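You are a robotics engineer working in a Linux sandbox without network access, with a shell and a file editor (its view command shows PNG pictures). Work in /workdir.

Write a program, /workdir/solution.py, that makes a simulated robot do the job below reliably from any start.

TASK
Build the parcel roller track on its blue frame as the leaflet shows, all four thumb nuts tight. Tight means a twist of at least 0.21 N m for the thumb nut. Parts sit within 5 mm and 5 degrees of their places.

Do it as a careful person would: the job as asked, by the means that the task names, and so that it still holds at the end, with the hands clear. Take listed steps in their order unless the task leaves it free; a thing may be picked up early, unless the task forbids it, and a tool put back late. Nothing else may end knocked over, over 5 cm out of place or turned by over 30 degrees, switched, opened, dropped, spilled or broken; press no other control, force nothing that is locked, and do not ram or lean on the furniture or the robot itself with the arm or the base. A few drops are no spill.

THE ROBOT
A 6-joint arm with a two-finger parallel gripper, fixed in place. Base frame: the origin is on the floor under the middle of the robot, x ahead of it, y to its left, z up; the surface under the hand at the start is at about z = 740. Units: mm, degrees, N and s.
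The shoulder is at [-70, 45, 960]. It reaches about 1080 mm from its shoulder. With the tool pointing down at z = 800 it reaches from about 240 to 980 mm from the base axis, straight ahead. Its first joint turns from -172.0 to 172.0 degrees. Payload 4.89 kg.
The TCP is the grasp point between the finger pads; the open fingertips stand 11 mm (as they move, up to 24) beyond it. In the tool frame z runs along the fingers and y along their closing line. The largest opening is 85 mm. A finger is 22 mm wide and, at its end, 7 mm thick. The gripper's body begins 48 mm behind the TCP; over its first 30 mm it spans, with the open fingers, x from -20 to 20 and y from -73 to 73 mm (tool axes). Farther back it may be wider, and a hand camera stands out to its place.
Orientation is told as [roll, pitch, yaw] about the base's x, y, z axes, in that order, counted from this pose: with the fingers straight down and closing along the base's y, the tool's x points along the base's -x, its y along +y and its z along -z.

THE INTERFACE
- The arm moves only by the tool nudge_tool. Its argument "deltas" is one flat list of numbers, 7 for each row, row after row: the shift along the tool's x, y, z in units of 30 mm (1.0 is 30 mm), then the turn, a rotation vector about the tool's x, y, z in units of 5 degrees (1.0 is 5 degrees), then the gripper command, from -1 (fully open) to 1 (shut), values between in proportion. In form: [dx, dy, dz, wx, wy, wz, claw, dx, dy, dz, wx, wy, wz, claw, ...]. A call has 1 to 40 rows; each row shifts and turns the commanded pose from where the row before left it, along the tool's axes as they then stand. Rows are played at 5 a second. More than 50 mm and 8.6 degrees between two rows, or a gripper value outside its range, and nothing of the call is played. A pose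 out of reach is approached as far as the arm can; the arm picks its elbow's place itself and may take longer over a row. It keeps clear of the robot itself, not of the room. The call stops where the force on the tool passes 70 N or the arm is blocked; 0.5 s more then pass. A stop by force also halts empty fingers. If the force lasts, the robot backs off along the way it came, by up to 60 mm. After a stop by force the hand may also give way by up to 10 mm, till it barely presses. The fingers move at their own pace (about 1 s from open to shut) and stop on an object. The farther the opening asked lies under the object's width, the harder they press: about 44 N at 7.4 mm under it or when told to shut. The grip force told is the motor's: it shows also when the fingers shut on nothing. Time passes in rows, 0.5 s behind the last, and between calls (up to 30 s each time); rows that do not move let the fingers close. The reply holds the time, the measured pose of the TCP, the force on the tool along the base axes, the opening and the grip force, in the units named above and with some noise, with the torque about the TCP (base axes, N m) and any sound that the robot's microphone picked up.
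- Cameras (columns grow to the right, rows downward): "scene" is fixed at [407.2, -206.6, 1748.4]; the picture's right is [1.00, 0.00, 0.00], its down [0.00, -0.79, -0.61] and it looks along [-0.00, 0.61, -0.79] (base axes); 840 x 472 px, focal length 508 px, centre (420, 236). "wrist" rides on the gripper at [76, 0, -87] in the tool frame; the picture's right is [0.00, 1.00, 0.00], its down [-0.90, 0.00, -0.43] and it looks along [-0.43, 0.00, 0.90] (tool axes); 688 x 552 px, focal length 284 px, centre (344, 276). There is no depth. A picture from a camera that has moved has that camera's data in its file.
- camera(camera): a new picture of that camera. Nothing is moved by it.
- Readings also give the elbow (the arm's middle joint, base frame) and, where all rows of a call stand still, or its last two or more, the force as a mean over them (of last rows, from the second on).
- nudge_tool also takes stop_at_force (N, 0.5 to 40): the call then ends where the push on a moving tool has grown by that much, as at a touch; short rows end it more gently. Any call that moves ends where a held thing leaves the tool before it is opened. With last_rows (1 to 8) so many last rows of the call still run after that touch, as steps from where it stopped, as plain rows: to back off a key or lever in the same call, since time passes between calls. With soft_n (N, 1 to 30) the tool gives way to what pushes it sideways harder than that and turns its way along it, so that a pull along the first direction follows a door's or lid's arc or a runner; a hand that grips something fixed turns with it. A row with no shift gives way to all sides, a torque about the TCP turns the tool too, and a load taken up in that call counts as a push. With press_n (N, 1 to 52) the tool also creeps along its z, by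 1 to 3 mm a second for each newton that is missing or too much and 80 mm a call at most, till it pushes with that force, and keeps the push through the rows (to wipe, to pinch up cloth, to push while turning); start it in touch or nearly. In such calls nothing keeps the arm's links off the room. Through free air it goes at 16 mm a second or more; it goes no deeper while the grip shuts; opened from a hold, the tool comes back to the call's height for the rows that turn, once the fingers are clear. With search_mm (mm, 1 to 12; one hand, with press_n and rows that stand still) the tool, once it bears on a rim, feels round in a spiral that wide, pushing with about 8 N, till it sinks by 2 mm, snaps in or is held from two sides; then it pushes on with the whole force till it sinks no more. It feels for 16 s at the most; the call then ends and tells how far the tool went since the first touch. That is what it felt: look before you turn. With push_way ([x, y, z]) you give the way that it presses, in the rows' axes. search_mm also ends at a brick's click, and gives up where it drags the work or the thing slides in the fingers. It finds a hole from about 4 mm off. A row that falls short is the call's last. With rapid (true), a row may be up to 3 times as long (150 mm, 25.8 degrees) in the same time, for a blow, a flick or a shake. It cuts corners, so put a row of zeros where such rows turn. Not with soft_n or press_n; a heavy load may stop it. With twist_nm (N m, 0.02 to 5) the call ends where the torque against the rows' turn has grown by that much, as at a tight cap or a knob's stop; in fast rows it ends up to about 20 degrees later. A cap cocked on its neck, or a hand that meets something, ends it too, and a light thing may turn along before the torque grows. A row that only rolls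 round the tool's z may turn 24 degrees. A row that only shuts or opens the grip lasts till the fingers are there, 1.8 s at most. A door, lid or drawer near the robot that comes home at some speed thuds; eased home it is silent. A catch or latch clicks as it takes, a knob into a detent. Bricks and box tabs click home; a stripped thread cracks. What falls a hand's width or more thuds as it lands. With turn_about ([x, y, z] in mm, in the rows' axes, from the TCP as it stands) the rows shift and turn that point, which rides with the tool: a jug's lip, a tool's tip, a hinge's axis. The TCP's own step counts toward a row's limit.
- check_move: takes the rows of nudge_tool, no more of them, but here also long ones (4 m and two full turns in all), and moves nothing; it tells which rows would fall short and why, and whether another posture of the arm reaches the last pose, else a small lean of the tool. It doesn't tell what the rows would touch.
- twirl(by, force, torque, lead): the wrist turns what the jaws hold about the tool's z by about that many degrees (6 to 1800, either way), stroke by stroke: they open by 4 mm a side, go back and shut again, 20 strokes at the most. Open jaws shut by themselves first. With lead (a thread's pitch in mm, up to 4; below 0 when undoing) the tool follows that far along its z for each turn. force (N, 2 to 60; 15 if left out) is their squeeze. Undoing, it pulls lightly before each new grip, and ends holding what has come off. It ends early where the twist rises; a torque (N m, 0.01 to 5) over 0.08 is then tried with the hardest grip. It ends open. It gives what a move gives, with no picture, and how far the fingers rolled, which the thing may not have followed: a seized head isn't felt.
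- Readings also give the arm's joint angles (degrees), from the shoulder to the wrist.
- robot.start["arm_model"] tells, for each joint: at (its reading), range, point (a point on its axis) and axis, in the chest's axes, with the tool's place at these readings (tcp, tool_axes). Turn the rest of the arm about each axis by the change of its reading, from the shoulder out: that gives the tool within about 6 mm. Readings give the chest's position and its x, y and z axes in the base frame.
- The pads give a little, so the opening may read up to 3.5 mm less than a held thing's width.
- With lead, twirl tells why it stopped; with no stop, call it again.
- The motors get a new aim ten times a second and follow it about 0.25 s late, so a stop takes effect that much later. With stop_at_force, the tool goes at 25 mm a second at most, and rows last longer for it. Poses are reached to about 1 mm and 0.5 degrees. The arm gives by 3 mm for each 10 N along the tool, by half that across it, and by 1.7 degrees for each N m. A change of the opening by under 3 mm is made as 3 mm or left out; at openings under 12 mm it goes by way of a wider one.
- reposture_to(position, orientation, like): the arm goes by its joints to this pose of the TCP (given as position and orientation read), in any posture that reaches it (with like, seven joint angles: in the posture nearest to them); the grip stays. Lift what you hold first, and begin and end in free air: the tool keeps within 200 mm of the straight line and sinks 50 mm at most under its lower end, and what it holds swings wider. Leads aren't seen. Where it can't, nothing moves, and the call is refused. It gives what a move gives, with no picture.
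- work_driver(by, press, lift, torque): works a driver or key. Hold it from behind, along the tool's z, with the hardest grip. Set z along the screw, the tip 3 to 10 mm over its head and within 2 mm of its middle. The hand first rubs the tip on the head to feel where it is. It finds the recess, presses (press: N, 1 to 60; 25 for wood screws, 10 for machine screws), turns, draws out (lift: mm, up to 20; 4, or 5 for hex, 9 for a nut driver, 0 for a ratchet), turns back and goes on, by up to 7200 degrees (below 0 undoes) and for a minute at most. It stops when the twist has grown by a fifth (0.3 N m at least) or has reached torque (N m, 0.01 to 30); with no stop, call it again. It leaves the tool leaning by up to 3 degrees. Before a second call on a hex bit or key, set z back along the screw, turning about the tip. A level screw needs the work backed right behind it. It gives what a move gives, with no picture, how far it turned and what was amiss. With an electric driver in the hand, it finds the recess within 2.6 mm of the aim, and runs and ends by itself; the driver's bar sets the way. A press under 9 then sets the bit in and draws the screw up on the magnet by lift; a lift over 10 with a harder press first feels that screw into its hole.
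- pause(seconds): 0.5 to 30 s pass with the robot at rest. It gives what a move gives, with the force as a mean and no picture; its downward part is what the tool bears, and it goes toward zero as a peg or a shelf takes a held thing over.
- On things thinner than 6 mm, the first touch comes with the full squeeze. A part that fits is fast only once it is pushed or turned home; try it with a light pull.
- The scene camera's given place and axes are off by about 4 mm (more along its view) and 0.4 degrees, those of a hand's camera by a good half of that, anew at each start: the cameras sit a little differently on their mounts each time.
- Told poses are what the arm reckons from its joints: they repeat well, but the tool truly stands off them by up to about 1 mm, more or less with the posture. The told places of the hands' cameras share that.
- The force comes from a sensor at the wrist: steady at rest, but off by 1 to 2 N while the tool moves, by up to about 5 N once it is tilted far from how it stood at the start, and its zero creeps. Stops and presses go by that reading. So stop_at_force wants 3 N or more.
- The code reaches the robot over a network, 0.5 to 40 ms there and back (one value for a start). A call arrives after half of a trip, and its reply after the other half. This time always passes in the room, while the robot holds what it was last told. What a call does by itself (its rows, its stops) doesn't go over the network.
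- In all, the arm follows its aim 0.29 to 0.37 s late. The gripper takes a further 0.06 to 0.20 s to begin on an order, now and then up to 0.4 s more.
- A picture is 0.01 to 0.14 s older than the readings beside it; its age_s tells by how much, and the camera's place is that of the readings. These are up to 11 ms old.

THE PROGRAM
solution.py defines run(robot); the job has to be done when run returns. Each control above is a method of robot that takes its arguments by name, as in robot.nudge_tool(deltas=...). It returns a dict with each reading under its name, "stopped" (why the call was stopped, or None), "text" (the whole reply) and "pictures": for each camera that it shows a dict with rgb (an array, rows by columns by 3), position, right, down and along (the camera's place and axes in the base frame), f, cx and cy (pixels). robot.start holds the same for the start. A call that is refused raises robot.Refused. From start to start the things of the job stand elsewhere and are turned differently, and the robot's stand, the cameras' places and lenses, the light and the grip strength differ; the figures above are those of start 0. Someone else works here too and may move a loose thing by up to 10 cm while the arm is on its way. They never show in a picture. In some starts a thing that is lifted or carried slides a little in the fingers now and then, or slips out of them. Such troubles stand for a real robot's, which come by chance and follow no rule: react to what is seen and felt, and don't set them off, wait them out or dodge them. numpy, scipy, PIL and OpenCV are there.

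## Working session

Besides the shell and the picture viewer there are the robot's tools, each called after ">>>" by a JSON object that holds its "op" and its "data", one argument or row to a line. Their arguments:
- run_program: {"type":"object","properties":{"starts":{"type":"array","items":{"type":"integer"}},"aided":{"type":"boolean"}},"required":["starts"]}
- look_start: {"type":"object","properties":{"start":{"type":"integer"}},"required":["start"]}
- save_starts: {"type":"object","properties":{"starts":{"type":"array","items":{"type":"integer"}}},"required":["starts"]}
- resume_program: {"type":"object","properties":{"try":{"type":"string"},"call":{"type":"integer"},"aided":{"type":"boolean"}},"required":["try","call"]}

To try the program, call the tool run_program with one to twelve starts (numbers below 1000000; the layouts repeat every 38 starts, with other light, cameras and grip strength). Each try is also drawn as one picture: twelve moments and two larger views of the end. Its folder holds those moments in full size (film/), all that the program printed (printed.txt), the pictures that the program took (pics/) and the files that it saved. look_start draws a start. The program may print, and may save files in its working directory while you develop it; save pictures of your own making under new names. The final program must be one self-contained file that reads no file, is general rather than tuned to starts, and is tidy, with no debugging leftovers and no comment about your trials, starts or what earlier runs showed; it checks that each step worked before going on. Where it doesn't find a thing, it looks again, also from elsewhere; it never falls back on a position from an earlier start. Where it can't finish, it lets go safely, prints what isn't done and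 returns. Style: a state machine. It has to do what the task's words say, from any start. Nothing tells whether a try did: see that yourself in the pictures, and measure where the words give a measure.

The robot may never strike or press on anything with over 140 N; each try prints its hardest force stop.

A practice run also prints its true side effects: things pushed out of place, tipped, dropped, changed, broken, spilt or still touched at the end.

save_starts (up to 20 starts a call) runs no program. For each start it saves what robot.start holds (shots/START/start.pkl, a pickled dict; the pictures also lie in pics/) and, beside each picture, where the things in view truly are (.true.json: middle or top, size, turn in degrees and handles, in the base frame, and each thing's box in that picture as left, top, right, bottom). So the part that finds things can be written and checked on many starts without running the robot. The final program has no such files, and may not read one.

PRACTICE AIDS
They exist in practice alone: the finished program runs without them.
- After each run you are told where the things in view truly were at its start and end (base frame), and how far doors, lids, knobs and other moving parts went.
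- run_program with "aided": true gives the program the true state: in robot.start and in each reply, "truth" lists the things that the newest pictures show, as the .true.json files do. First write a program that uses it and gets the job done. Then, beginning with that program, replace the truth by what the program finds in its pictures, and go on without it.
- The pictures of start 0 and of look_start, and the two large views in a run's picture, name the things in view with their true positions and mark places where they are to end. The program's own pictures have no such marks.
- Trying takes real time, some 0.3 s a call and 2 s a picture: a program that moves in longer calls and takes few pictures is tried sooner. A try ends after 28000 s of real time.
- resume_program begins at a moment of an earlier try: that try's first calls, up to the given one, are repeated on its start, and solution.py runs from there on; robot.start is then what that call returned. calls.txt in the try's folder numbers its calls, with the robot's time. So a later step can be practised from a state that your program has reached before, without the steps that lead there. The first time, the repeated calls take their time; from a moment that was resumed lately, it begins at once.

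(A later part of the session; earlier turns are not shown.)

```bash
cd /workdir && cat src/i_job.py; cat dev_tail.py; cat mkdev.py; cat mk.sh
```

```text
# ------------------------------------------------------------------------------------ the job
# Views are hand poses in the frame's axes: x, y, z, yaw, pitch.

FRAME_VIEWS = [(0, 30, 210, 90, 0), (130, 0, 170, 0, 0), (0, -60, 150, 90, -20), (-130, 0, 170, 180, 0),
               (0, -10, 190, 90, 20)]
BENCH_VIEWS = [(-350, -110, 230, 90, 8), (-350, 60, 230, 90, 0), (-300, 190, 200, 110, -20),
               (0, 120, 220, 90, -15), (370, 150, 230, 90, -5), (370, -80, 230, 90, 5)]
CLOSER_VIEWS = [(380, -40, 170, 150, 0), (330, 200, 180, 60, -15), (120, -110, 170, 30, 0),
                (-120, -110, 170, 150, 0), (-380, -60, 170, 30, 0), (-330, 150, 170, 60, -20),
                (0, 0, 170, 0, 0)]
HOVER = {BRAKE: 22, STEEL: 22, BAR: 41, NUT: 21, STOP: 34}
RETRY_SHIFTS = [(0, 0, 0), (0, 0, 0), (0, 0.8, 0.2), (0, -0.8, -0.2), (1, 0, -0.3), (-1, 0, 0.3)]
NUT_TORQUE, NUT_PITCH = 0.3, 1.25
MOST_MISHAPS = 16


class Job:
    """Each state is a method that does one step, checks it and returns the next state."""

    def __init__(self, robot):
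        self.robot, self.arm = robot, Arm(robot)
        self.bench = None
        self.views = []
        self.part = self.seat = self.grasp = self.in_hand = None
        self.mishaps = 0

    def run(self):
        state = self.find_frame
        while state:
            try:
                state = state()
            except (Mishap, self.robot.Refused) as mishap:
                print(f"{state.__name__}: {mishap}")
                self.mishaps += 1
                state = None if state == self.finish else self.recover if self.mishaps < MOST_MISHAPS else self.finish

    # ---- helpers

    def riders(self):
        """Points on the hand and on what it holds, in the tool's axes."""
        points = hand_wire(round(self.arm.opening))
        if self.in_hand is not None:
            points = np.vstack([points, apply(self.in_hand, self.part.shape.hull.wire)])
        return points

    def travel(self, goal):
        waypoints = route(self.arm.aim, goal, self.riders(), self.bench.things(), self.bench.frame)
        if waypoints is None:
            raise Mishap("there is no free way past the leaflet")
        self.arm.move(*waypoints, pace=45 if self.in_hand is None else 30)

    def tour(self, stations):
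        """Takes a picture at each station, or as near to it as the arm safely gets."""
        views = []
        self.arm.set_claw(WIDE_OPEN)
        for station in stations:
            tool = self.bench.frame @ hand(*station)
            for _ in range(30):
                posture = Posture(tool)
                if posture.sound and headroom(tool, hand_wire(85), self.bench.things()) > 15:
                    self.travel(tool)
                    views.append(self.arm.look())
                    break
                tool = shift(*tool[:2, 3] * (0.02 if posture.radius < 300 else -0.01)) @ tool
        return views

    def back_off(self, rest=0):
        """Draws the empty hand out along its fingers till it clears the low things."""
        aim = self.arm.aim
        rise = raised(aim, self.riders())[2, 3] - aim[2, 3]
        if rise > 1:
            self.arm.move(aim @ shift(z=max(rise / aim[2, 2], -LOOK_BACK)), rest=rest)

    def holding(self):
        return self.in_hand is not None and abs(self.arm.opening - width(self.part.shape)) < 4

    def let_go(self, margin):
        self.arm.grip(width(self.part.shape) + margin)
        self.in_hand = None

    def measure_in_hand(self):
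        """Looks how the part sits in the fingers. Returns the picture, or None if it doesn't tell."""
        view, shape = self.arm.look(), self.part.shape
        if not self.holding():
            raise Mishap(f"the {shape.name} is not in the fingers")
        spread = {NUT: (4, 0.5, 3, 0.1, 1, 0.1), BAR: (6, 0.5, 2, 0.1, 4, 0.5),
                  STOP: (5, 0.5, 5, 0.3, 4, 0.5)}.get(shape, (6, 0.5, 2, 0, 4, 0.5))
        result = fit(shape, view.tool @ self.in_hand, [view], np.minimum(spread, 0.3), (2, 2))
        slid = settle(shape, view.tool @ self.in_hand, [view], [], spread)
        if slid.agreement > result.agreement + 0.1:
            result = slid
        if result.agreement < 0.55:
            return None
        self.in_hand = inv(view.tool) @ result.pose
        self.part.pose = result.pose
        return view

    def seating(self):
        """The tool pose that seats the held part, from a new picture of it and of the frame."""
        bench, shape, view = self.bench, self.part.shape, self.measure_in_hand()
        if view is None:
            raise Mishap(f"the {shape.name} isn't seen well in the fingers")
        if shape is NUT and (norm(self.in_hand[:2, 3]) > 1.8 or self.in_hand[2, 2] > -0.998):
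            raise Mishap("the thumb nut sits askew in the fingers")
        others = [thing for thing in bench.things() if thing.shape not in (FRAME, WALLS)]
        frame = fit(FRAME, bench.frame, [view], (0.3, 0.3, 0.01, 0.01, 0.01, 0.05), (3, 2), others).pose
        options = seatings(shape, self.in_hand, frame @ inv(bench.frame) @ self.seat.pose)
        tool = min(options, key=lambda option: norm(gap(self.arm.pose, option)[3:]), default=None)
        if tool is None or norm(gap(self.arm.pose, tool)[3:]) > 30:
            raise Mishap(f"the arm can't seat the {shape.name} as it is held")
        return tool

    # ---- states

    def find_frame(self):
        scene = self.robot.start["pictures"]["scene"]
        views = [View(scene, bench_white([scene])), self.arm.view_of(self.robot.start["pictures"]["wrist"])]
        found = guesses(FRAME, views, self.arm.pose[:3, 3], 800)
        bearing = np.degrees(np.arctan2(*self.arm.pose[1::-1, 3]))
        for swing in 0, 0, 30, -30, 60, -60:
            if found and not swing:
                bearing = np.degrees(np.arctan2(*found[0][1][1::-1, 3]))
            lookout = turn(z=bearing + swing) @ hand(560, 0, BENCH_Z + 320, 0)
            self.arm.move(shift(z=lookout[2, 3] - self.arm.aim[2, 3]) @ self.arm.aim, lookout)
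            scene = self.robot.camera(camera="scene")["pictures"]["scene"]
            views = [View(scene, bench_white([scene])), self.arm.look()]
            found = guesses(FRAME, views, lookout[:3, 3], 800)
            if found and found[0][0] > 0.65:
                frame = found[0][1]
                self.bench = Bench(frame if frame[:2, 1] @ frame[:2, 3] > 0 else frame @ turn(z=180))
                return self.calibrate
        raise Mishap("the blue frame isn't in sight")

    def calibrate(self):
        """Fits the frame and the camera's seat on its mount to pictures from several sides."""
        self.arm.move(self.bench.frame @ hand(0, 0, 290, 90), rest=0)
        self.views = self.tour(FRAME_VIEWS)
        play = (3, 3, 3, 0.3, 0.3, 0.3)
        rough = fit(FRAME, self.bench.frame, self.views, SEARCHES[FRAME].spread, (20, 14, 9, 6), (), play)
        fine = fit(FRAME, on_bench(rough.pose), self.views, (20, 20, 1, 0.1, 0.1, 3), (4, 3, 2, 2),
                   [Thing(BOLTS, rough.pose)], play)
        if fine.agreement < 0.5:
            self.bench = None
            raise Mishap("the frame doesn't match its model")
        self.arm.mount = self.arm.mount @ rough.mount @ fine.mount
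        self.bench = Bench(fine.pose)
        self.bench.discover([LEAFLET], self.views)
        return self.survey

    def survey(self):
        """Maps the loose parts, from more sides if one is lacking."""
        bench, views = self.bench, self.views or self.tour(FRAME_VIEWS)
        bench.loose, self.views = [], []
        for stations in BENCH_VIEWS, CLOSER_VIEWS:
            views += self.tour(stations)
            bench.discover([LEAFLET, CRADLE, *reversed(PARTS)], views)
            if not any(bench.lacking(shape) for shape in PARTS):
                break
        return self.choose

    def choose(self):
        """Picks the next part: first those that are in the way, then by the leaflet."""
        bench, now = self.bench, self.arm.pose
        self.seat = next((seat for seat in bench.seats if seat not in bench.fitted), None)
        if self.seat is None:
            return self.finish
        shape = self.seat.shape

        def cost(part, seated):
            accept = (lambda grasp: bench.seatable(shape, grasp)) if seated else (lambda grasp: True)
            return choose_grasp(part, bench.things(part), now, accept)[1]

        def in_the_way(part):
            later = bench.fixed + bench.built_before(part.shape)
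            return bench.inside_frame(part) or (part.shape is not shape and choose_grasp(part, later, now)[0] is None)

        wanted = [part for part in bench.loose if part.shape is shape]
        blockers = [part for part in bench.loose if in_the_way(part)]
        if len(blockers) == 1 and blockers[0] in wanted:
            wanted, blockers = blockers, []
        last = [part for part in blockers if part in wanted][:1]
        for parts, seated in (([part for part in blockers if part not in last], False), (last, False),
                              (wanted, True), (wanted, False)):
            costs = [cost(part, seated) for part in parts]
            if min(costs, default=np.inf) < np.inf:
                self.part = parts[int(np.argmin(costs))]
                self.seat = self.seat if seated else None
                return self.approach
        raise Mishap(f"no {shape.name} can be taken")

    def approach(self):
        """Comes to the part in two steps, measuring it and its neighbours at each."""
        arm, bench, part = self.arm, self.bench, self.part
        stage = 0
        for _ in range(8):
            self.grasp, _ = choose_grasp(part, bench.things(part), arm.pose,
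                                         lambda grasp: not self.seat or bench.seatable(part.shape, grasp))
            if self.grasp is None:
                self.back_off()
                return self.choose
            tool = self.grasp.on(part)
            error = gap(tool, arm.pose)
            if norm(error[:2]) > (25, 25, 6)[stage] or norm(error[3:]) > (20, 20, 6)[stage]:
                self.back_off()
                stage = 0
            if stage == 2:
                return self.take
            if stage == 0:
                self.travel(tool @ shift(z=-LOOK_BACK))
            else:
                arm.set_claw(self.grasp.opening)
                arm.move(tool @ shift(z=error[2]), tool @ shift(z=-fingertip(40) - 22), pace=25, rest=3)
            view = arm.look()
            if not bench.follow(part, view):
                raise Mishap(f"the {part.shape.name} isn't where it was")
            bench.refresh(view, part)
            stage += 1
        raise Mishap(f"the {part.shape.name} can't be approached")

    def take(self):
        arm, part, tool = self.arm, self.part, self.grasp.on(self.part)
        arm.set_claw(self.grasp.opening)
        arm.move(tool @ shift(z=gap(tool, arm.aim)[2]), rest=1)
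        if arm.feel(tool, 8) and gap(arm.pose, tool)[2] > 2.5:
            raise Mishap(f"the fingers met something beside the {part.shape.name}")
        arm.move(tool)
        part.pose = part.pose @ self.grasp.spin
        self.in_hand = inv(arm.pose) @ part.pose
        self.in_hand[1, 3] = 0
        arm.grip(0)
        if not self.holding():
            raise Mishap(f"the fingers closed to {arm.opening:.0f} mm on the {part.shape.name}")
        if part.shape is NUT and self.seat and norm(gap(self.seat.pose, part.pose)[:3]) < 11:
            return self.start_thread
        return self.lift

    def lift(self):
        self.arm.move(shift(z=35) @ self.arm.aim, pace=15)
        if self.in_hand[2, 2] < -0.8:
            self.measure_in_hand()
        return self.carry if self.seat else self.park

    def park(self):
        """Sets the held part down out of the way, and upright if it had fallen over."""
        arm = self.arm
        tool, rest = self.bench.parking(self.part, self.in_hand, arm.pose)
        self.travel(raised(tool, self.riders()))
        arm.move(shift(z=25) @ tool, pace=25, rest=0)
        arm.feel(shift(z=-1.5) @ tool, 4, pace=4)
        self.part.pose = rest
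        tilted = tool[2, 2] > -0.77
        self.let_go(5 if tilted else 10)
        if tilted:
            arm.move(shift(*-15 * unit(tool[:2, 2]), 1) @ arm.aim, pace=4, rest=0)
        self.back_off()
        return self.choose

    def carry(self):
        options = self.bench.seatings(self.seat, self.in_hand)
        if not options:
            raise Mishap(f"the arm can't seat the {self.part.shape.name} as it is held")
        now, best = Posture(self.arm.pose).roll, -45 if self.part.shape is NUT else 0
        tool = min(options, key=lambda option: abs(Posture(option).roll - now) / 2 + abs(Posture(option).roll - best))
        self.travel(raised(tool, self.riders()))
        return self.set_in

    def set_in(self):
        """Lowers the part into its seat by feel; where it catches, tries again a little aside."""
        arm, shape = self.arm, self.part.shape
        for x, y, yaw in RETRY_SHIFTS:
            arm.move(shift(z=HOVER[shape]) @ self.seating(), pace=25)
            tool = self.seating() @ shift(x, y) @ turn(z=yaw)
            arm.move(shift(z=HOVER[shape] - 5) @ tool, pace=2, rest=0)
            arm.feel(shift(z=-1.5) @ tool, 6, pace=3)
            short = arm.pose[2, 3] - tool[2, 3]
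            if short < {NUT: 11.5, BAR: 2.5, STOP: 3.5}.get(shape, 4.5):
                if shape is NUT:
                    return self.start_thread
                self.let_go(6)
                return self.check
            arm.move(shift(z=HOVER[shape] + 12) @ tool, pace=12)
        raise Mishap(f"the {shape.name} doesn't go in")

    def start_thread(self):
        """Turns the nut onto its thread without letting go, and tries it with a light pull."""
        arm = self.arm
        axis = arm.aim @ self.in_hand
        arm.play([axis @ turn(z=-8 * row) @ inv(self.in_hand) for row in range(16)], press_n=5, twist_nm=0.1)
        arm.aim = on_thread = arm.pose
        if not arm.feel(shift(z=5) @ on_thread, 12, pace=1.5):
            raise Mishap("the thumb nut hasn't caught its thread")
        arm.move(on_thread)
        self.in_hand = None
        return self.tighten

    def tighten(self):
        for _ in range(3):
            if stopped := self.arm.twirl(by=1440, force=20, torque=NUT_TORQUE, lead=NUT_PITCH):
                break
        if "torque asked" not in str(stopped):
            raise Mishap(f"the thumb nut isn't tight: {stopped}")
        return self.check

    def check(self):
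        """Looks whether the part that was let go sits in its seat."""
        bench, part = self.bench, self.part
        self.back_off(rest=2)
        spread = (2, 2, 3, 0.1, 0.1, 20) if part.shape is NUT else (3, 2, 3, 0, 2, 2)
        result = settle(part.shape, self.seat.pose, [self.arm.look()], bench.things(part), spread)
        error = gap(self.seat.pose, result.pose)
        if not convincing(part.shape, result) or abs(error[:5]).max() > 4:
            bench.fallen.add(part.shape)
            raise Mishap(f"the {part.shape.name} doesn't sit in its seat")
        bench.loose.remove(part)
        bench.fitted.append(self.seat)
        return self.choose

    def recover(self):
        """Frees the hand after a mishap, and takes stock anew."""
        if self.holding() and self.seat:
            self.seat = None
            return self.lift
        self.free_hand()
        return self.survey if self.bench else self.find_frame

    def free_hand(self):
        if self.holding():
            self.arm.feel(shift(z=BENCH_Z - apply(self.arm.aim, self.riders())[:, 2].min()) @ self.arm.aim, 5)
        if self.in_hand is not None:
            self.bench.fallen.add(self.part.shape)
            self.let_go(10)
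        self.back_off()

    def finish(self):
        """Takes the hand clear of the work and tells what is left undone."""
        seats = [seat for seat in self.bench.seats if seat not in self.bench.fitted] if self.bench else None
        if seats is None:
            print("Nothing is built: the blue frame wasn't found.")
        elif seats:
            print("Not fitted:", ", ".join(seat.shape.name for seat in seats))
        else:
            print("The track is built and its four thumb nuts are tight.")
        self.free_hand()
        if self.bench:
            self.tour(FRAME_VIEWS[:1])


def run(robot):
    Job(robot).run()


# ---- development logging
import pickle, time, traceback
np.set_printoptions(suppress=True, precision=2, linewidth=200)
_LOG = []
class _Robot:
    def __init__(s, r): s.r = r; s.start = r.start; s.Refused = r.Refused; s.n = 0; s.t = 0; s.truth = None; s.pics = 0
    def __getattr__(s, name):
        def call(**k):
            rep = getattr(s.r, name)(**k); s.n += 1
            s.t = rep.get('time_s', s.t)
            if rep.get('truth'): s.truth = rep['truth']
            opts = {a: b for a, b in k.items() if a != 'deltas'}
            if name == 'camera': s.pics += 1
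            elif opts or rep.get('stopped') or name != 'nudge_tool':
                extra = [l for l in rep['text'].split('\n') if l.split(':')[0] not in ('time_s', 'position', 'orientation', 'ft_force', 'wrist_torque', 'grip_width', 'gripper_force', 'joint angles', 'elbow', 'chest position', 'chest axes', "joints allow a turn about the tool's z of")]
                print(f'      #{s.n} {name} {opts} rows={len(k.get("deltas", ())) // 7} z={rep["position"][2]} F={rep["ft_force"]} T={rep["wrist_torque"]} w={rep["grip_width"]}', ' | '.join(extra).replace('the force on the tool changed by as much as was asked; the commanded pose now lies on the row\'s line, as far along as the tool got', 'touch')[:500])
            return rep
        return call
def _wrap(name):
    f = getattr(Job, name)
    def g(self):
        r = self.robot
        print(f'[{r.t:.0f}s #{r.n} pic{r.pics} cpu{time.process_time():.0f}] {name}', self.part.shape.name if self.part else '', apply(inv(self.bench.frame), self.part.place).round() if self.part and self.bench else '')
        _LOG.append((r.n, name, _snapshot(self)))
        return f(self)
    g.__name__ = name; setattr(Job, name, g)
_SH = {s.name: s for s in (FRAME, BOLTS, WALLS, BRAKE, STEEL, BAR, NUT, STOP, STOP_STAND, CRADLE, LEAFLET)}
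def _snapshot(j):
    b, a = j.bench, j.arm
    if not b: return None
    T = lambda ts: [(t.shape.name, t.pose.copy()) for t in ts]
    return dict(frame=b.frame, props=T(b.props), loose=T(b.loose), fitted=[b.seats.index(s) for s in b.fitted], fallen=[s.name for s in b.fallen],
                part=b.loose.index(j.part) if j.part in b.loose else None, seat=b.seats.index(j.seat) if j.seat else None, in_hand=None if j.in_hand is None else j.in_hand.copy(),
                grasp=None if j.grasp is None else dict(vars(j.grasp)), arm=dict(bias=a.bias.copy(), white=a.white, mount=a.mount, claw=a.claw, aim=a.aim.copy()))
def _restore(j, s):
    b = j.bench = Bench(s['frame']); T = lambda ts: [Thing(_SH[n], p) for n, p in ts]
    b.props, b.loose, b.fitted = T(s['props']), T(s['loose']), [b.seats[i] for i in s['fitted']]
    b.fallen = {_SH[n] for n in s.get('fallen', ())}
    j.part = None if s['part'] is None else b.loose[s['part']]; j.seat = None if s['seat'] is None else b.seats[s['seat']]
    j.in_hand = s['in_hand']; j.grasp = s['grasp'] and Grasp(**{'spin': np.eye(4), **s['grasp']}); vars(j.arm).update(s['arm'])
for _n in _STATES: _wrap(_n)
_mih = Job.measure_in_hand
def _m(self):
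    before = self.in_hand.copy(); v = _mih(self)
    f = fit(self.part.shape, self.part.pose, [v], (1e-3,) * 6, (2,))
    print(f'      pic{self.robot.pics} in hand', v is not None, gap(before, self.in_hand), f'agree {f.agreement:.2f}/{f.marks} w={self.arm.opening} F={self.arm.reading["ft_force"]}')
    return v
Job.measure_in_hand = _m
_fol = Bench.follow
def _f(self, part, view):
    before = part.pose.copy(); ok = _fol(self, part, view)
    f = fit(part.shape, part.pose, [view], (1e-3,) * 6, (2,), self.things(part))
    print('      follow', part.shape.name, ok, gap(before, part.pose), f'agree {f.agreement:.2f}/{f.marks}')
    return ok
Bench.follow = _f
_feel = Arm.feel
def _fe(self, goal, force, pace=5.0):
    e = gap(self.aim, self.pose); r = _feel(self, goal, force, pace)
    print(f'      feel touch={r} left={self.pose[2, 3] - goal[2, 3]:.1f} before', e, 'after', gap(goal, self.pose)); return r
Arm.feel = _fe
_settle = settle
def settle(shape, guess, views, others, spread=None):
    r = _settle(shape, guess, views, others, spread)
    if __import__('sys')._getframe(1).f_code.co_name == 'check': print('      seen', gap(guess, r.pose), f'agree {r.agreement:.2f}/{r.marks}')
    return r
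def run(robot):
    import contextlib, io
    out = io.StringIO()
    with contextlib.redirect_stdout(out): _run(robot)
    text = out.getvalue(); open('log.txt', 'w').write(text); lines = text.split('\n')
    print('\n'.join([l[:170] for l in lines if l and l[0] not in ' ['][-_TAIL:]))
_TAIL = 12
def _run(robot):
    r = _Robot(robot); t = time.time()
    try:
        if _RESUME:
            r.start = dict(r.start); r.start['pictures'] = robot.camera(camera='wrist')['pictures']
            j = Job(r); _restore(j, pickle.loads(_RESUME[2])); r.n = _RESUME[0] + 1
            j.find_frame = getattr(j, _RESUME[1])
        else:
            j = Job(r)
        j.run()
    except Exception:
        traceback.print_exc(file=__import__('sys').stdout)
    pickle.dump(_LOG, open('states.pkl', 'wb'))
    print('\n' * 0 + f'END sim {r.t:.0f}s real {time.time() - t:.0f}s cpu {time.process_time():.0f} calls {r.n} pics {r.pics}')
# usage: mkdev.py [run_dir call_number [state]]  -> solution.py with logging (and a restored state for resume_program)
import sys,glob,pickle,re,os
os.system('sh /workdir/mk.sh')
src=open('/workdir/sol.py').read(); res=None
states=sorted(set(re.findall(r'return self\.(\w+)\b(?!\()(?![.\[])',src)+re.findall(r'else self\.(\w+)\n',src)+['find_frame','recover','finish']))
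job=src[src.index('class Job'):]
states=[s for s in states if f'def {s}(self):' in job]
if len(sys.argv)>2:
    L=pickle.load(open(glob.glob(f'/workdir/runs/{sys.argv[1]}*/states.pkl')[0],'rb'))
    n,name,s=[e for e in L if e[0]==int(sys.argv[2])][-1]
    res=(n,sys.argv[3] if len(sys.argv)>3 else name,pickle.dumps(s))
extra=open('/workdir/dev_extra.py').read() if os.path.exists('/workdir/dev_extra.py') else ''
open('/workdir/solution.py','w').write(src+'\n'+extra+f'\n_STATES={states!r}\n_RESUME={res!r}\n'+open('/workdir/dev_tail.py').read())
print(states,res and res[:2])
cd /workdir; cat src/[a-z]_*.py > sol.py
```

```bash
cd /workdir && ls runs | tail -20; for s in 76 77 79 88 100 102 103 109; do echo "=== $s"; grep -v '^[ \[]' runs/016_start$s/log.txt | cut -c1-200 | head -30; done; cat first.py; cat data.py; cat t22.py
```

```text
007_start72
007_start75
008_start4
009_start4
010_start4
011_start4
012_start4
013_start5
013_start7
013_start8
014_start8
015_start8
016_start100
016_start102
016_start103
016_start109
016_start76
016_start77
016_start79
016_start88
=== 76
check: the steel roller doesn't sit in its seat
check: the steel roller doesn't sit in its seat
check: the steel roller doesn't sit in its seat
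approach: the steel roller isn't where it was
check: the guide bar doesn't sit in its seat
set_in: the guide bar doesn't go in
set_in: the guide bar doesn't go in
set_in: the guide bar doesn't go in
set_in: the guide bar doesn't go in
set_in: the guide bar doesn't go in
set_in: the guide bar doesn't go in
set_in: the guide bar doesn't go in
set_in: the guide bar doesn't go in
set_in: the guide bar doesn't go in
set_in: the guide bar doesn't go in
set_in: the guide bar doesn't go in
Not fitted: guide bar, guide bar, thumb nut, thumb nut, thumb nut, thumb nut, end stop
END sim 1374s real 1302s cpu 93 calls 1015 pics 335
=== 77
start_thread: the thumb nut hasn't caught its thread
lift: the arm stopped on its way: stopped in row 5: the held thing left the tool; the commanded pose is now the measured one
set_in: the thumb nut doesn't go in
set_in: the thumb nut doesn't go in
set_in: the thumb nut doesn't go in
set_in: the thumb nut doesn't go in
set_in: the thumb nut doesn't go in
set_in: the thumb nut doesn't go in
set_in: the thumb nut doesn't go in
set_in: the thumb nut doesn't go in
set_in: the thumb nut doesn't go in
set_in: the thumb nut doesn't go in
set_in: the thumb nut doesn't go in
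set_in: the thumb nut doesn't go in
set_in: the thumb nut doesn't go in
set_in: the thumb nut doesn't go in
Not fitted: thumb nut, thumb nut, thumb nut, thumb nut, end stop
END sim 1176s real 1252s cpu 50 calls 1022 pics 317
=== 79
approach: the brake roller isn't where it was
check: the steel roller doesn't sit in its seat
check: the steel roller doesn't sit in its seat
check: the steel roller doesn't sit in its seat
check: the steel roller doesn't sit in its seat
check: the steel roller doesn't sit in its seat
check: the steel roller doesn't sit in its seat
check: the steel roller doesn't sit in its seat
check: the steel roller doesn't sit in its seat
check: the steel roller doesn't sit in its seat
check: the steel roller doesn't sit in its seat
check: the steel roller doesn't sit in its seat
check: the steel roller doesn't sit in its seat
check: the steel roller doesn't sit in its seat
check: the steel roller doesn't sit in its seat
check: the steel roller doesn't sit in its seat
Not fitted: steel roller, steel roller, guide bar, guide bar, thumb nut, thumb nut, thumb nut, thumb nut, end stop
END sim 1085s real 990s cpu 146 calls 748 pics 303
=== 88
check: the steel roller doesn't sit in its seat
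set_in: the steel roller doesn't go in
approach: the steel roller isn't where it was
check: the steel roller doesn't sit in its seat
check: the steel roller doesn't sit in its seat
set_in: the steel roller doesn't go in
check: the steel roller doesn't sit in its seat
choose: no steel roller can be taken
check: the steel roller doesn't sit in its seat
approach: the steel roller can't be approached
choose: no steel roller can be taken
choose: no steel roller can be taken
choose: no steel roller can be taken
choose: no steel roller can be taken
Traceback (most recent call last):
AttributeError: 'NoneType' object has no attribute 'pose'
END sim 1453s real 1379s cpu 294 calls 846 pics 347
=== 100
find_frame: the blue frame isn't in sight
find_frame: the blue frame isn't in sight
find_frame: the blue frame isn't in sight
find_frame: the blue frame isn't in sight
find_frame: the blue frame isn't in sight
find_frame: the blue frame isn't in sight
find_frame: the blue frame isn't in sight
find_frame: the blue frame isn't in sight
find_frame: the blue frame isn't in sight
find_frame: the blue frame isn't in sight
find_frame: the blue frame isn't in sight
find_frame: the blue frame isn't in sight
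find_frame: the blue frame isn't in sight
find_frame: the blue frame isn't in sight
find_frame: the blue frame isn't in sight
find_frame: the blue frame isn't in sight
Nothing is built: the blue frame wasn't found.
END sim 397s real 419s cpu 93 calls 288 pics 192
=== 102
start_thread: the thumb nut hasn't caught its thread
lift: the arm stopped on its way: stopped in row 3: the force on the tool passed its limit at 70 N (the readings are from after the stop); the commanded pose is now the measured one
set_in: the thumb nut doesn't go in
set_in: the thumb nut sits askew in the fingers
set_in: the thumb nut doesn't go in
set_in: the thumb nut doesn't go in
set_in: the thumb nut doesn't go in
set_in: the thumb nut doesn't go in
set_in: the thumb nut doesn't go in
set_in: the thumb nut sits askew in the fingers
set_in: the thumb nut doesn't go in
set_in: the thumb nut sits askew in the fingers
set_in: the thumb nut sits askew in the fingers
set_in: the thumb nut doesn't go in
set_in: the thumb nut sits askew in the fingers
set_in: the thumb nut doesn't go in
Not fitted: thumb nut, thumb nut, thumb nut, thumb nut, end stop
END sim 1066s real 1148s cpu 46 calls 870 pics 271
=== 103
park: the arm stopped on its way: stopped in row 4: the held thing left the tool; the commanded pose is now the measured one
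lift: the arm stopped on its way: stopped in row 5: the held thing left the tool; the commanded pose is now the measured one
check: the steel roller doesn't sit in its seat
check: the guide bar doesn't sit in its seat
set_in: the guide bar doesn't go in
set_in: the guide bar doesn't go in
set_in: the guide bar doesn't go in
set_in: the guide bar doesn't go in
lift: the arm stopped on its way: stopped in row 5: the held thing left the tool; the commanded pose is now the measured one
set_in: the guide bar doesn't go in
set_in: the guide bar doesn't go in
set_in: the guide bar doesn't go in
set_in: the guide bar doesn't go in
lift: the arm stopped on its way: stopped in row 5: the held thing left the tool; the commanded pose is now the measured one
set_in: the guide bar doesn't go in
set_in: the guide bar doesn't go in
Not fitted: guide bar, guide bar, thumb nut, thumb nut, thumb nut, thumb nut, end stop
END sim 1353s real 1301s cpu 77 calls 977 pics 329
=== 109
approach: the thumb nut can't be approached
choose: no brake roller can be taken
check: the steel roller doesn't sit in its seat
set_in: the steel roller doesn't go in
choose: no steel roller can be taken
check: the guide bar doesn't sit in its seat
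choose: no guide bar can be taken
choose: no guide bar can be taken
choose: no guide bar can be taken
choose: no guide bar can be taken
choose: no guide bar can be taken
choose: no guide bar can be taken
choose: no guide bar can be taken
choose: no guide bar can be taken
choose: no guide bar can be taken
choose: no guide bar can be taken
Not fitted: guide bar, thumb nut, thumb nut, thumb nut, thumb nut, end stop
END sim 1233s real 1110s cpu 116 calls 788 pics 337
# usage: first.py run [k-th mishap] [lines before] [lines after]
import sys,glob,re
L=open(glob.glob(f'/workdir/runs/{sys.argv[1]}*/log.txt')[0]).read().split('\n')
idx=[i for i,l in enumerate(L) if l and l[0] not in ' [']
k,b,a=[int(x) for x in (sys.argv[2:]+['1','14','1'][len(sys.argv)-2:])]
i=idx[k-1]
for l in L[max(0,i-b):i+a]:
    l=re.sub(r'\s+',' ',l).replace('nudge_tool ','').replace("'stop_at_force'",'saf').replace('[ ','[').replace('-0. ','0 ').replace('0. ','0 ')
    print(l[:200])
print('-----')
from util import *
import os
def runs(): return sorted(glob.glob('/workdir/runs/007_*'))
def shots(r): return pickle.load(open(r+'/shots.pkl','rb'))
def layout(r): return int(r.split('start')[-1])%38
import sol
from sol import shift,turn
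def tpose(t):
    n=t['name']; c=t['centre']; y=t['yaw']
    if n=='steel roller': return sol.STEEL,shift(*c)@turn(z=y+90)
    if n=='brake roller': return sol.BRAKE,shift(*c)@turn(z=y+90)
    if n=='guide bar': return sol.BAR,shift(*c)@turn(z=y)
    if n=='thumb nut': return sol.NUT,shift(*c)@turn(z=y+22.5)
    if n=='end stop': return sol.STOP,shift(*c)@turn(z=y+90)
    if n=='slotted block': return sol.STOP_STAND,shift(*c[:2],740)@turn(z=y+90)
    if n=='roller cradle': return sol.CRADLE,shift(*c[:2],740)@turn(z=y)
    if n=='leaflet': return sol.LEAFLET,shift(*c[:2],740)@turn(z=y)@shift(y=-96.5)
    return None,None
def views(r):
    S=shots(r); w,F,M=pickle.load(open('/workdir/cal.pkl','rb'))[r]
    return S[2:13],[sol.View(s['pic'],w,M,85.3) for s in S[2:13]],F
def overlay(v,rgb,sh,pose,reach=2,zoom=3,margin=25,hidden=()):
    rows=sol.match(v,sh,pose,reach,hidden); px=v.project(sol.apply(pose,rows[:,:3]))
    if not len(px): return np.zeros((10,10,3),np.uint8)
    x0,y0=np.maximum(px.min(0)-margin,0).astype(int); x1,y1=(px.max(0)+margin).astype(int)
    im=cv2.resize(rgb[y0:y1,x0:x1],None,fx=zoom,fy=zoom,interpolation=cv2.INTER_CUBIC)
    for p,r in zip(px,rows):
        a=(p-(x0,y0)+.5)*zoom-.5; ok=r[7] and abs((p-r[5:7])@r[3:5])<1
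        cv2.circle(im,tuple(np.int32(a*8)),9,(0,255,0) if ok else (255,0,0) if not r[7] else (255,255,0),-1,cv2.LINE_AA,3)
    return im
def pad(ims,w,h):
    out=[]
    for i in ims:
        f=min(1,w/i.shape[1],h/i.shape[0])
        if f<1: i=cv2.resize(i,None,fx=f*.999,fy=f*.999,interpolation=cv2.INTER_AREA)
        o=np.zeros((h,w,3),np.uint8); o[:i.shape[0],:i.shape[1]]=i; out.append(o)
    return out
def states(run): return pickle.load(open(glob.glob(f'/workdir/runs/{run}*/states.pkl')[0],'rb'))
def runpic(run,k,opening):
    fs=sorted(glob.glob(f'/workdir/runs/{run}*/pics/*.png'),key=lambda f:int(f.split('/')[-1].split('_')[0])); fs=[f for f in fs if '/000_' not in f]
    p=loadpic(fs[k-1]); a=states(run)[-1][2]['arm']
    return sol.View(p,a['white'],a['mount'],opening),p['rgb']
from data import *
from sol import *
import re
SH={s.name:s for s in (FRAME,BOLTS,WALLS,BRAKE,STEEL,BAR,NUT,STOP,STOP_STAND,CRADLE,LEAFLET)}
def bench_of(s):
    b=Bench(s['frame']); T=lambda ts:[Thing(SH[n],p) for n,p in ts]
    b.props,b.loose,b.fitted=T(s['props']),T(s['loose']),[b.seats[i] for i in s['fitted']]; return b
def events(run,name):
    L=open(glob.glob(f'/workdir/runs/{run}*/log.txt')[0]).read().split('\n'); S=states(run); out=[]
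    heads=[i for i,l in enumerate(L) if l.startswith('[')]
    for (n,nm,s),i,j in zip(S,heads,heads[1:]+[len(L)]):
        if nm==name: out.append((int(re.search(r'pic(\d+)',L[i]).group(1)),s,L[i:j]))
    return out
if __name__=='__main__':
  ims=[]
  for run,shape in [('016_start76',STEEL),('016_start76',BAR),('016_start79',STEEL),('016_start88',STEEL),('016_start103',BAR),('016_start109',BAR)]:
    for pic,s,lines in events(run,'check'):
        b=bench_of(s); seat=b.seats[s['seat']]
        if any(l.startswith('check') for l in lines) and seat.shape is shape:
            v,rgb=runpic(run,pic+1,width(shape)+6); o=b.things(b.loose[s['part']])
            f=fit(shape,seat.pose,[v],(1.5,.5,.5,0,.2,.2),(4,2,2),o); print(run,pic,lines[1],f.agreement,f.marks,gap(seat.pose,f.pose).round(2))
            ims.append(overlay(v,rgb,shape,f.pose,zoom=2,margin=40,hidden=o)); break
  sheet('s.png',pad(ims,300,900),6)
```

```bash
cd /workdir && grep -n -B25 -A25 Traceback runs/016_start88/log.txt | cut -c1-220
```

```text
362-      feel touch=False left=-0.2 before [-0.2   0.23 -0.05  0.06  0.09  0.09] after [ 0.36 -0.17  0.3   0.08  0.11  0.12]
363-[1414s #812 pic335 cpu293] lift steel roller [262. -77.  15.]
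364-      pic336 in hand True [ 0.15  0.01 -3.54  0.    0.33 -0.74] agree 0.92/91 w=27.1 F=[1.6, 2.7, -2.2]
365-[1416s #814 pic336 cpu293] carry steel roller [260. -77.  46.]
366-[1423s #815 pic336 cpu293] set_in steel roller [260. -77.  46.]
367-      pic337 in hand True [-0.04  0.04 -0.05 -0.    0.03  0.05] agree 0.87/92 w=27.1 F=[0.9, 1.0, -1.5]
368-      pic338 in hand True [-0.03  0.07  0.03 -0.   -0.04  0.09] agree 0.86/92 w=27.1 F=[-3.1, 1.1, 15.2]
369-      #820 nudge_tool {'stop_at_force': 6} rows=7 z=825.5 F=[0.8, 0.5, 2.1] T=[-0.26, 0.19, -0.01] w=27.6 stopped in row 3: touch
370-      feel touch=True left=28.4 before [ -0.06  -0.16 -10.37   0.34  -0.26  -0.06] after [ -0.73  -0.08 -28.37   0.44  -0.36   0.15]
371-      pic339 in hand True [ 0.04  0.04  0.33 -0.    0.07  0.36] agree 0.86/93 w=27.6 F=[0.6, 1.1, -2.2]
372-      pic340 in hand True [-0.17  0.    0.24 -0.   -0.1   0.03] agree 0.87/93 w=27.6 F=[-2.0, 0.9, 12.7]
373-      #826 nudge_tool {'stop_at_force': 6} rows=7 z=825.0 F=[1.1, 2.1, 0.9] T=[-0.3, 0.0, 0.02] w=27.6 stopped in row 3: touch
374-      feel touch=True left=28.5 before [ -0.27  -0.66 -10.31  -0.01  -0.24   0.07] after [ -1.43  -0.18 -28.5   -0.21  -0.54   0.17]
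375-      pic341 in hand True [ 0.1   0.03  0.32 -0.    0.13  0.13] agree 0.84/93 w=27.6 F=[1.3, 1.4, -2.2]
376-      pic342 in hand True [-0.15  0.01  0.19 -0.   -0.05  0.01] agree 0.86/93 w=27.6 F=[-0.4, 0.8, 12.0]
377-      #832 nudge_tool {'stop_at_force': 6} rows=7 z=823.5 F=[1.3, 0.7, -0.4] T=[-0.1, 0.06, 0.0] w=27.6 stopped in row 3: touch
378-      feel touch=True left=27.4 before [ -0.78  -0.29 -10.18   0.24  -0.19   0.  ] after [ -0.26   0.3  -27.39  -0.06  -0.39   0.3 ]
379-      pic343 in hand True [ 0.24 -0.03  0.47 -0.    0.16 -0.03] agree 0.84/93 w=27.6 F=[0.8, 2.1, -2.5]
380-      pic344 in hand True [-0.13  0.05  0.36 -0.   -0.02  0.01] agree 0.83/94 w=27.6 F=[-0.4, 1.9, 8.9]
381-      #838 nudge_tool {'stop_at_force': 6} rows=7 z=819.2 F=[1.8, 1.8, -1.6] T=[-0.27, 0.32, -0.01] w=27.1 stopped in row 3: touch
382-      feel touch=True left=24.1 before [-0.91  0.16 -8.71 -0.1  -0.38  0.22] after [ -0.62  -0.25 -24.11  -0.1   -0.29   0.02]
383-      pic345 in hand True [-0.69 -0.09  6.33 -0.    0.4  -0.19] agree 0.86/81 w=27.1 F=[1.1, 1.5, -1.9]
384-      pic346 in hand True [-0.19  0.02  0.04 -0.   -0.13  0.06] agree 0.84/81 w=27.1 F=[0.6, 0.2, 12.0]
385-      #844 nudge_tool {'stop_at_force': 6} rows=7 z=801.9 F=[1.0, 1.7, -2.1] T=[-0.25, 0.17, 0.01] w=26.8 stopped in row 7: touch
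386-      feel touch=True left=13.1 before [-1.48  0.08 -8.34 -0.03 -0.7  -0.02] after [ -0.53  -0.42 -13.05  -0.13  -0.4    0.08]
387:Traceback (most recent call last):
388-  File "solution.py", line 1558, in _run
389-    j.run()
390-    ~~~~~^^
391-  File "solution.py", line 1152, in run
392-    state = state()
393-  File "solution.py", line 1501, in g
394-    return f(self)
395-  File "solution.py", line 1392, in set_in
396-    arm.move(shift(z=HOVER[shape]) @ self.seating(), pace=25)
397-                                     ~~~~~~~~~~~~^^
398-  File "solution.py", line 1221, in seating
399-    bench, shape, view = self.bench, self.part.shape, self.measure_in_hand()
400-                                                      ~~~~~~~~~~~~~~~~~~~~^^
401-  File "solution.py", line 1521, in _m
402-    f = fit(self.part.shape, self.part.pose, [v], (1e-3,) * 6, (2,))
403-  File "solution.py", line 507, in fit
404-    state, cameras, errors = np.zeros(12), [view.pose for view in views], np.zeros(0)
405-                                            ^^^^^^^^^
406-AttributeError: 'NoneType' object has no attribute 'pose'
407-END sim 1453s real 1379s cpu 294 calls 846 pics 347
```

```bash
cd /workdir && python3 first.py 016_start103 1 10 6; python3 first.py 016_start103 2 8 6; python3 first.py 016_start103 9 6 3; python3 first.py 016_start103 14 6 3;  python3 first.py 016_start109 1 22 3
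```

```text
[74s #41 pic16 cpu17] approach thumb nut [16. 42. 10.]
 follow thumb nut True [-0.06 0.27 0 0 0 13.39] agree 1.00/62
 follow thumb nut True [-0.2 -0.08 0.01 0 0 -1.19] agree 0.98/62
[79s #45 pic18 cpu17] take thumb nut [16. 42. 10.]
 #47 {saf: 8} rows=9 z=768.2 F=[0.4, -0.4, 0.5] T=[0.02, 0.09, 0.03] w=40.0 
 feel touch=False left=0.2 before [-0.62 0.22 -0.43 -0.09 -0.24 0.07] after [-0.53 0.6 -0.24 -0.11 -0.3 0.08]
[86s #49 pic18 cpu17] lift thumb nut [16. 42. 10.]
 pic19 in hand True [-0.14 -0.01 -0.04 0 -0.03 0 ] agree 1.00/40 w=26.8 F=[0.2, -0.3, -0.4]
[87s #51 pic19 cpu17] park thumb nut [16. 41. 45.]
 #53 {} rows=4 z=793.6 F=[0.2, -0.6, -0.2] T=[0.08, 0.02, 0.03] w=0.0 stopped in row 4: the held thing left the tool; the commanded pose is now the measured one
park: the arm stopped on its way: stopped in row 4: the held thing left the tool; the commanded pose is now the measured one
[92s #53 pic19 cpu18] recover thumb nut [16. 41. 45.]
[94s #55 pic19 cpu18] survey thumb nut [16. 41. 45.]
[126s #77 pic30 cpu25] choose thumb nut [16. 41. 45.]
[126s #77 pic30 cpu25] approach brake roller [-325. -177. 23.]
 follow brake roller True [-0.31 0.01 0.02 0 0 0.05] agree 0.88/154
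-----
[190s #115 pic42 cpu28] approach steel roller [-325. -129. 24.]
 follow steel roller True [-0.2 -0.04 0.01 0 0 0.21] agree 0.88/154
 follow steel roller True [0.29 -0.09 0.01 0 0 0.02] agree 0.86/154
[196s #119 pic44 cpu28] take steel roller [-325. -129. 24.]
 #121 {saf: 8} rows=9 z=778.4 F=[0.1, -0.3, 0.3] T=[0.02, 0.06, 0.03] w=38.0 
 feel touch=False left=-0.2 before [0.41 -0.51 -0.21 0.19 0.06 -0.07] after [0.3 -0.56 0.16 0.14 0.08 -0.09]
[203s #123 pic44 cpu28] lift steel roller [-325. -129. 24.]
 #124 {} rows=5 z=813.4 F=[0.2, -0.2, -0.4] T=[0.02, 0.04, 0.04] w=0.0 mean force: [0.36, -0.47, -0.13] | stopped in row 5: the held thing left the tool; the commanded pose is now the measured one
lift: the arm stopped on its way: stopped in row 5: the held thing left the tool; the commanded pose is now the measured one
[204s #124 pic44 cpu28] recover steel roller [-325. -129. 24.]
[207s #126 pic44 cpu28] survey steel roller [-325. -129. 24.]
[241s #148 pic55 cpu34] choose steel roller [-325. -129. 24.]
[241s #148 pic55 cpu35] approach steel roller [-325. -129. 24.]
 follow steel roller True [0.1 0.16 0.01 0 0 0.13] agree 0.87/154
-----
 follow guide bar True [-0.45 0.08 0.01 0 0 0.02] agree 1.00/210
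[804s #559 pic192 cpu58] take guide bar [-161. 181. 11.]
 #561 {saf: 8} rows=9 z=770.7 F=[0.2, -0.1, -0.6] T=[0.02, 0.07, 0.03] w=30.5 
 feel touch=False left=-0.3 before [0.15 0.53 -0.22 -0.17 0.15 0.07] after [0.33 0.23 0.3 -0.21 0.19 0.09]
[810s #563 pic192 cpu58] lift guide bar [-161. 181. 11.]
 #564 {} rows=5 z=806.3 F=[-0.2, -0.7, -0.9] T=[0.09, 0.0, 0.02] w=0.0 mean force: [-0.05, -0.3, -1.11] | stopped in row 5: the held thing left the tool; the commanded pose is now the measured one
lift: the arm stopped on its way: stopped in row 5: the held thing left the tool; the commanded pose is now the measured one
[812s #564 pic192 cpu58] recover guide bar [-161. 181. 11.]
[814s #566 pic192 cpu58] survey guide bar [-161. 181. 11.]
-----
 follow guide bar True [0 -0.09 0.01 0 0 0.01] agree 1.00/210
[1148s #828 pic279 cpu68] take guide bar [-140 200 11.]
 #830 {saf: 8} rows=9 z=771.0 F=[0.4, -0.3, -1.3] T=[0.04, 0.08, 0.04] w=30.5 
 feel touch=False left=-0.4 before [0.03 0.07 0.01 0.09 -0.06 0.06] after [0.1 0.16 0.43 0.12 -0.08 0.08]
[1155s #832 pic279 cpu68] lift guide bar [-140 200 11.]
 #833 {} rows=5 z=806.4 F=[0.8, -0.6, -1.7] T=[0.1, 0.14, 0.02] w=0.0 mean force: [0.55, -0.36, -1.34] | stopped in row 5: the held thing left the tool; the commanded pose is now the measured one
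lift: the arm stopped on its way: stopped in row 5: the held thing left the tool; the commanded pose is now the measured one
[1156s #833 pic279 cpu68] recover guide bar [-140 200 11.]
[1158s #835 pic279 cpu68] survey guide bar [-140 200 11.]
-----
[39s #26 pic13 cpu16] choose 
[39s #26 pic13 cpu17] approach steel roller [9. 50 15.]
 follow steel roller True [-0.31 0.02 -0.02 0 0 0.14] agree 0.75/154
 follow steel roller True [0.52 -0.14 -0.04 0 0.01 -0.04] agree 0.76/154
[58s #30 pic15 cpu18] take steel roller [9. 50 15.]
 #32 {saf: 8} rows=9 z=769.3 F=[0.3, -0.1, 1.3] T=[0.01, 0.05, 0.01] w=33.6 
 feel touch=False left=-0.4 before [0.17 -0.28 0.01 -0.04 -0.11 -0.12] after [-0.13 -0.1 0.46 -0.05 -0.14 -0.14]
[64s #34 pic15 cpu18] lift steel roller [9. 50 15.]
 pic16 in hand True [-0.28 -0.02 -0.42 0 0.13 0.04] agree 0.75/111 w=27.6 F=[0.2, -0.2, -2.1]
[65s #36 pic16 cpu18] park steel roller [9. 50 50.]
 #39 {saf: 4} rows=7 z=770.5 F=[0.2, -0.3, 0.6] T=[0.03, -0.02, 0.01] w=27.2 stopped in row 7: touch
 feel touch=True left=2.0 before [-0.46 0.05 -0.27 -0.11 0.14 0.24] after [-0.87 0.06 -1.97 -0.11 0.54 0.14]
[74s #41 pic16 cpu18] choose steel roller [0 140 15.]
[74s #41 pic16 cpu19] approach thumb nut [125. -60 10.]
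 follow thumb nut True [0.51 0.19 0 0 0 -1.58] agree 0.98/61
 follow thumb nut True [0.04 0.29 0 0 0 -2.1 ] agree 1.00/52
 follow thumb nut True [-0.26 -0.34 0 0 0 2.1 ] agree 0.94/47
 follow thumb nut True [0.29 0.06 0 0 0 -1.48] agree 0.92/53
 follow thumb nut True [-0.25 -0.02 0 0 0 -0.46] agree 0.94/47
 follow thumb nut True [-0.15 0.12 0 0 0 0.79] agree 0.95/61
 follow thumb nut True [0.27 -0.34 0.01 0 0 -0.83] agree 0.94/51
 follow thumb nut True [0.08 0.2 0 0 0 0.68] agree 0.96/47
approach: the thumb nut can't be approached
[96s #60 pic24 cpu21] recover thumb nut [125. -60 10.]
[96s #60 pic24 cpu21] survey thumb nut [125. -60 10.]
-----
```

```bash
cd /workdir && ls runs/016_start103; cat runs/016_start103/printed.txt | head -40; grep -h "left the tool" runs/01[0-6]*/log.txt runs/00[89]*/log.txt | grep -v '^ ' | cut -c1-100; grep -c "" runs/016_start103/calls.txt
```

```text
calls.txt
film
film.png
log.txt
pics
printed.txt
solution.py
states.pkl
set_in: the guide bar doesn't go in
set_in: the guide bar doesn't go in
lift: the arm stopped on its way: stopped in row 5: the held thing left the tool; the commanded pose is now the measured one
set_in: the guide bar doesn't go in
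set_in: the guide bar doesn't go in
set_in: the guide bar doesn't go in
set_in: the guide bar doesn't go in
lift: the arm stopped on its way: stopped in row 5: the held thing left the tool; the commanded pose is now the measured one
set_in: the guide bar doesn't go in
set_in: the guide bar doesn't go in
Not fitted: guide bar, guide bar, thumb nut, thumb nut, thumb nut, thumb nut, end stop
END sim 1353s real 1301s cpu 77 calls 977 pics 329
carry: the arm stopped on its way: stopped in row 5: the held thing left the tool; the commanded pos
park: the arm stopped on its way: stopped in row 4: the held thing left the tool; the commanded pose
lift: the arm stopped on its way: stopped in row 5: the held thing left the tool; the commanded pose
lift: the arm stopped on its way: stopped in row 5: the held thing left the tool; the commanded pose
lift: the arm stopped on its way: stopped in row 5: the held thing left the tool; the commanded pose
lift: the arm stopped on its way: stopped in row 5: the held thing left the tool; the commanded pose
977grep: runs/00[89]*/log.txt: No such file or directory
```

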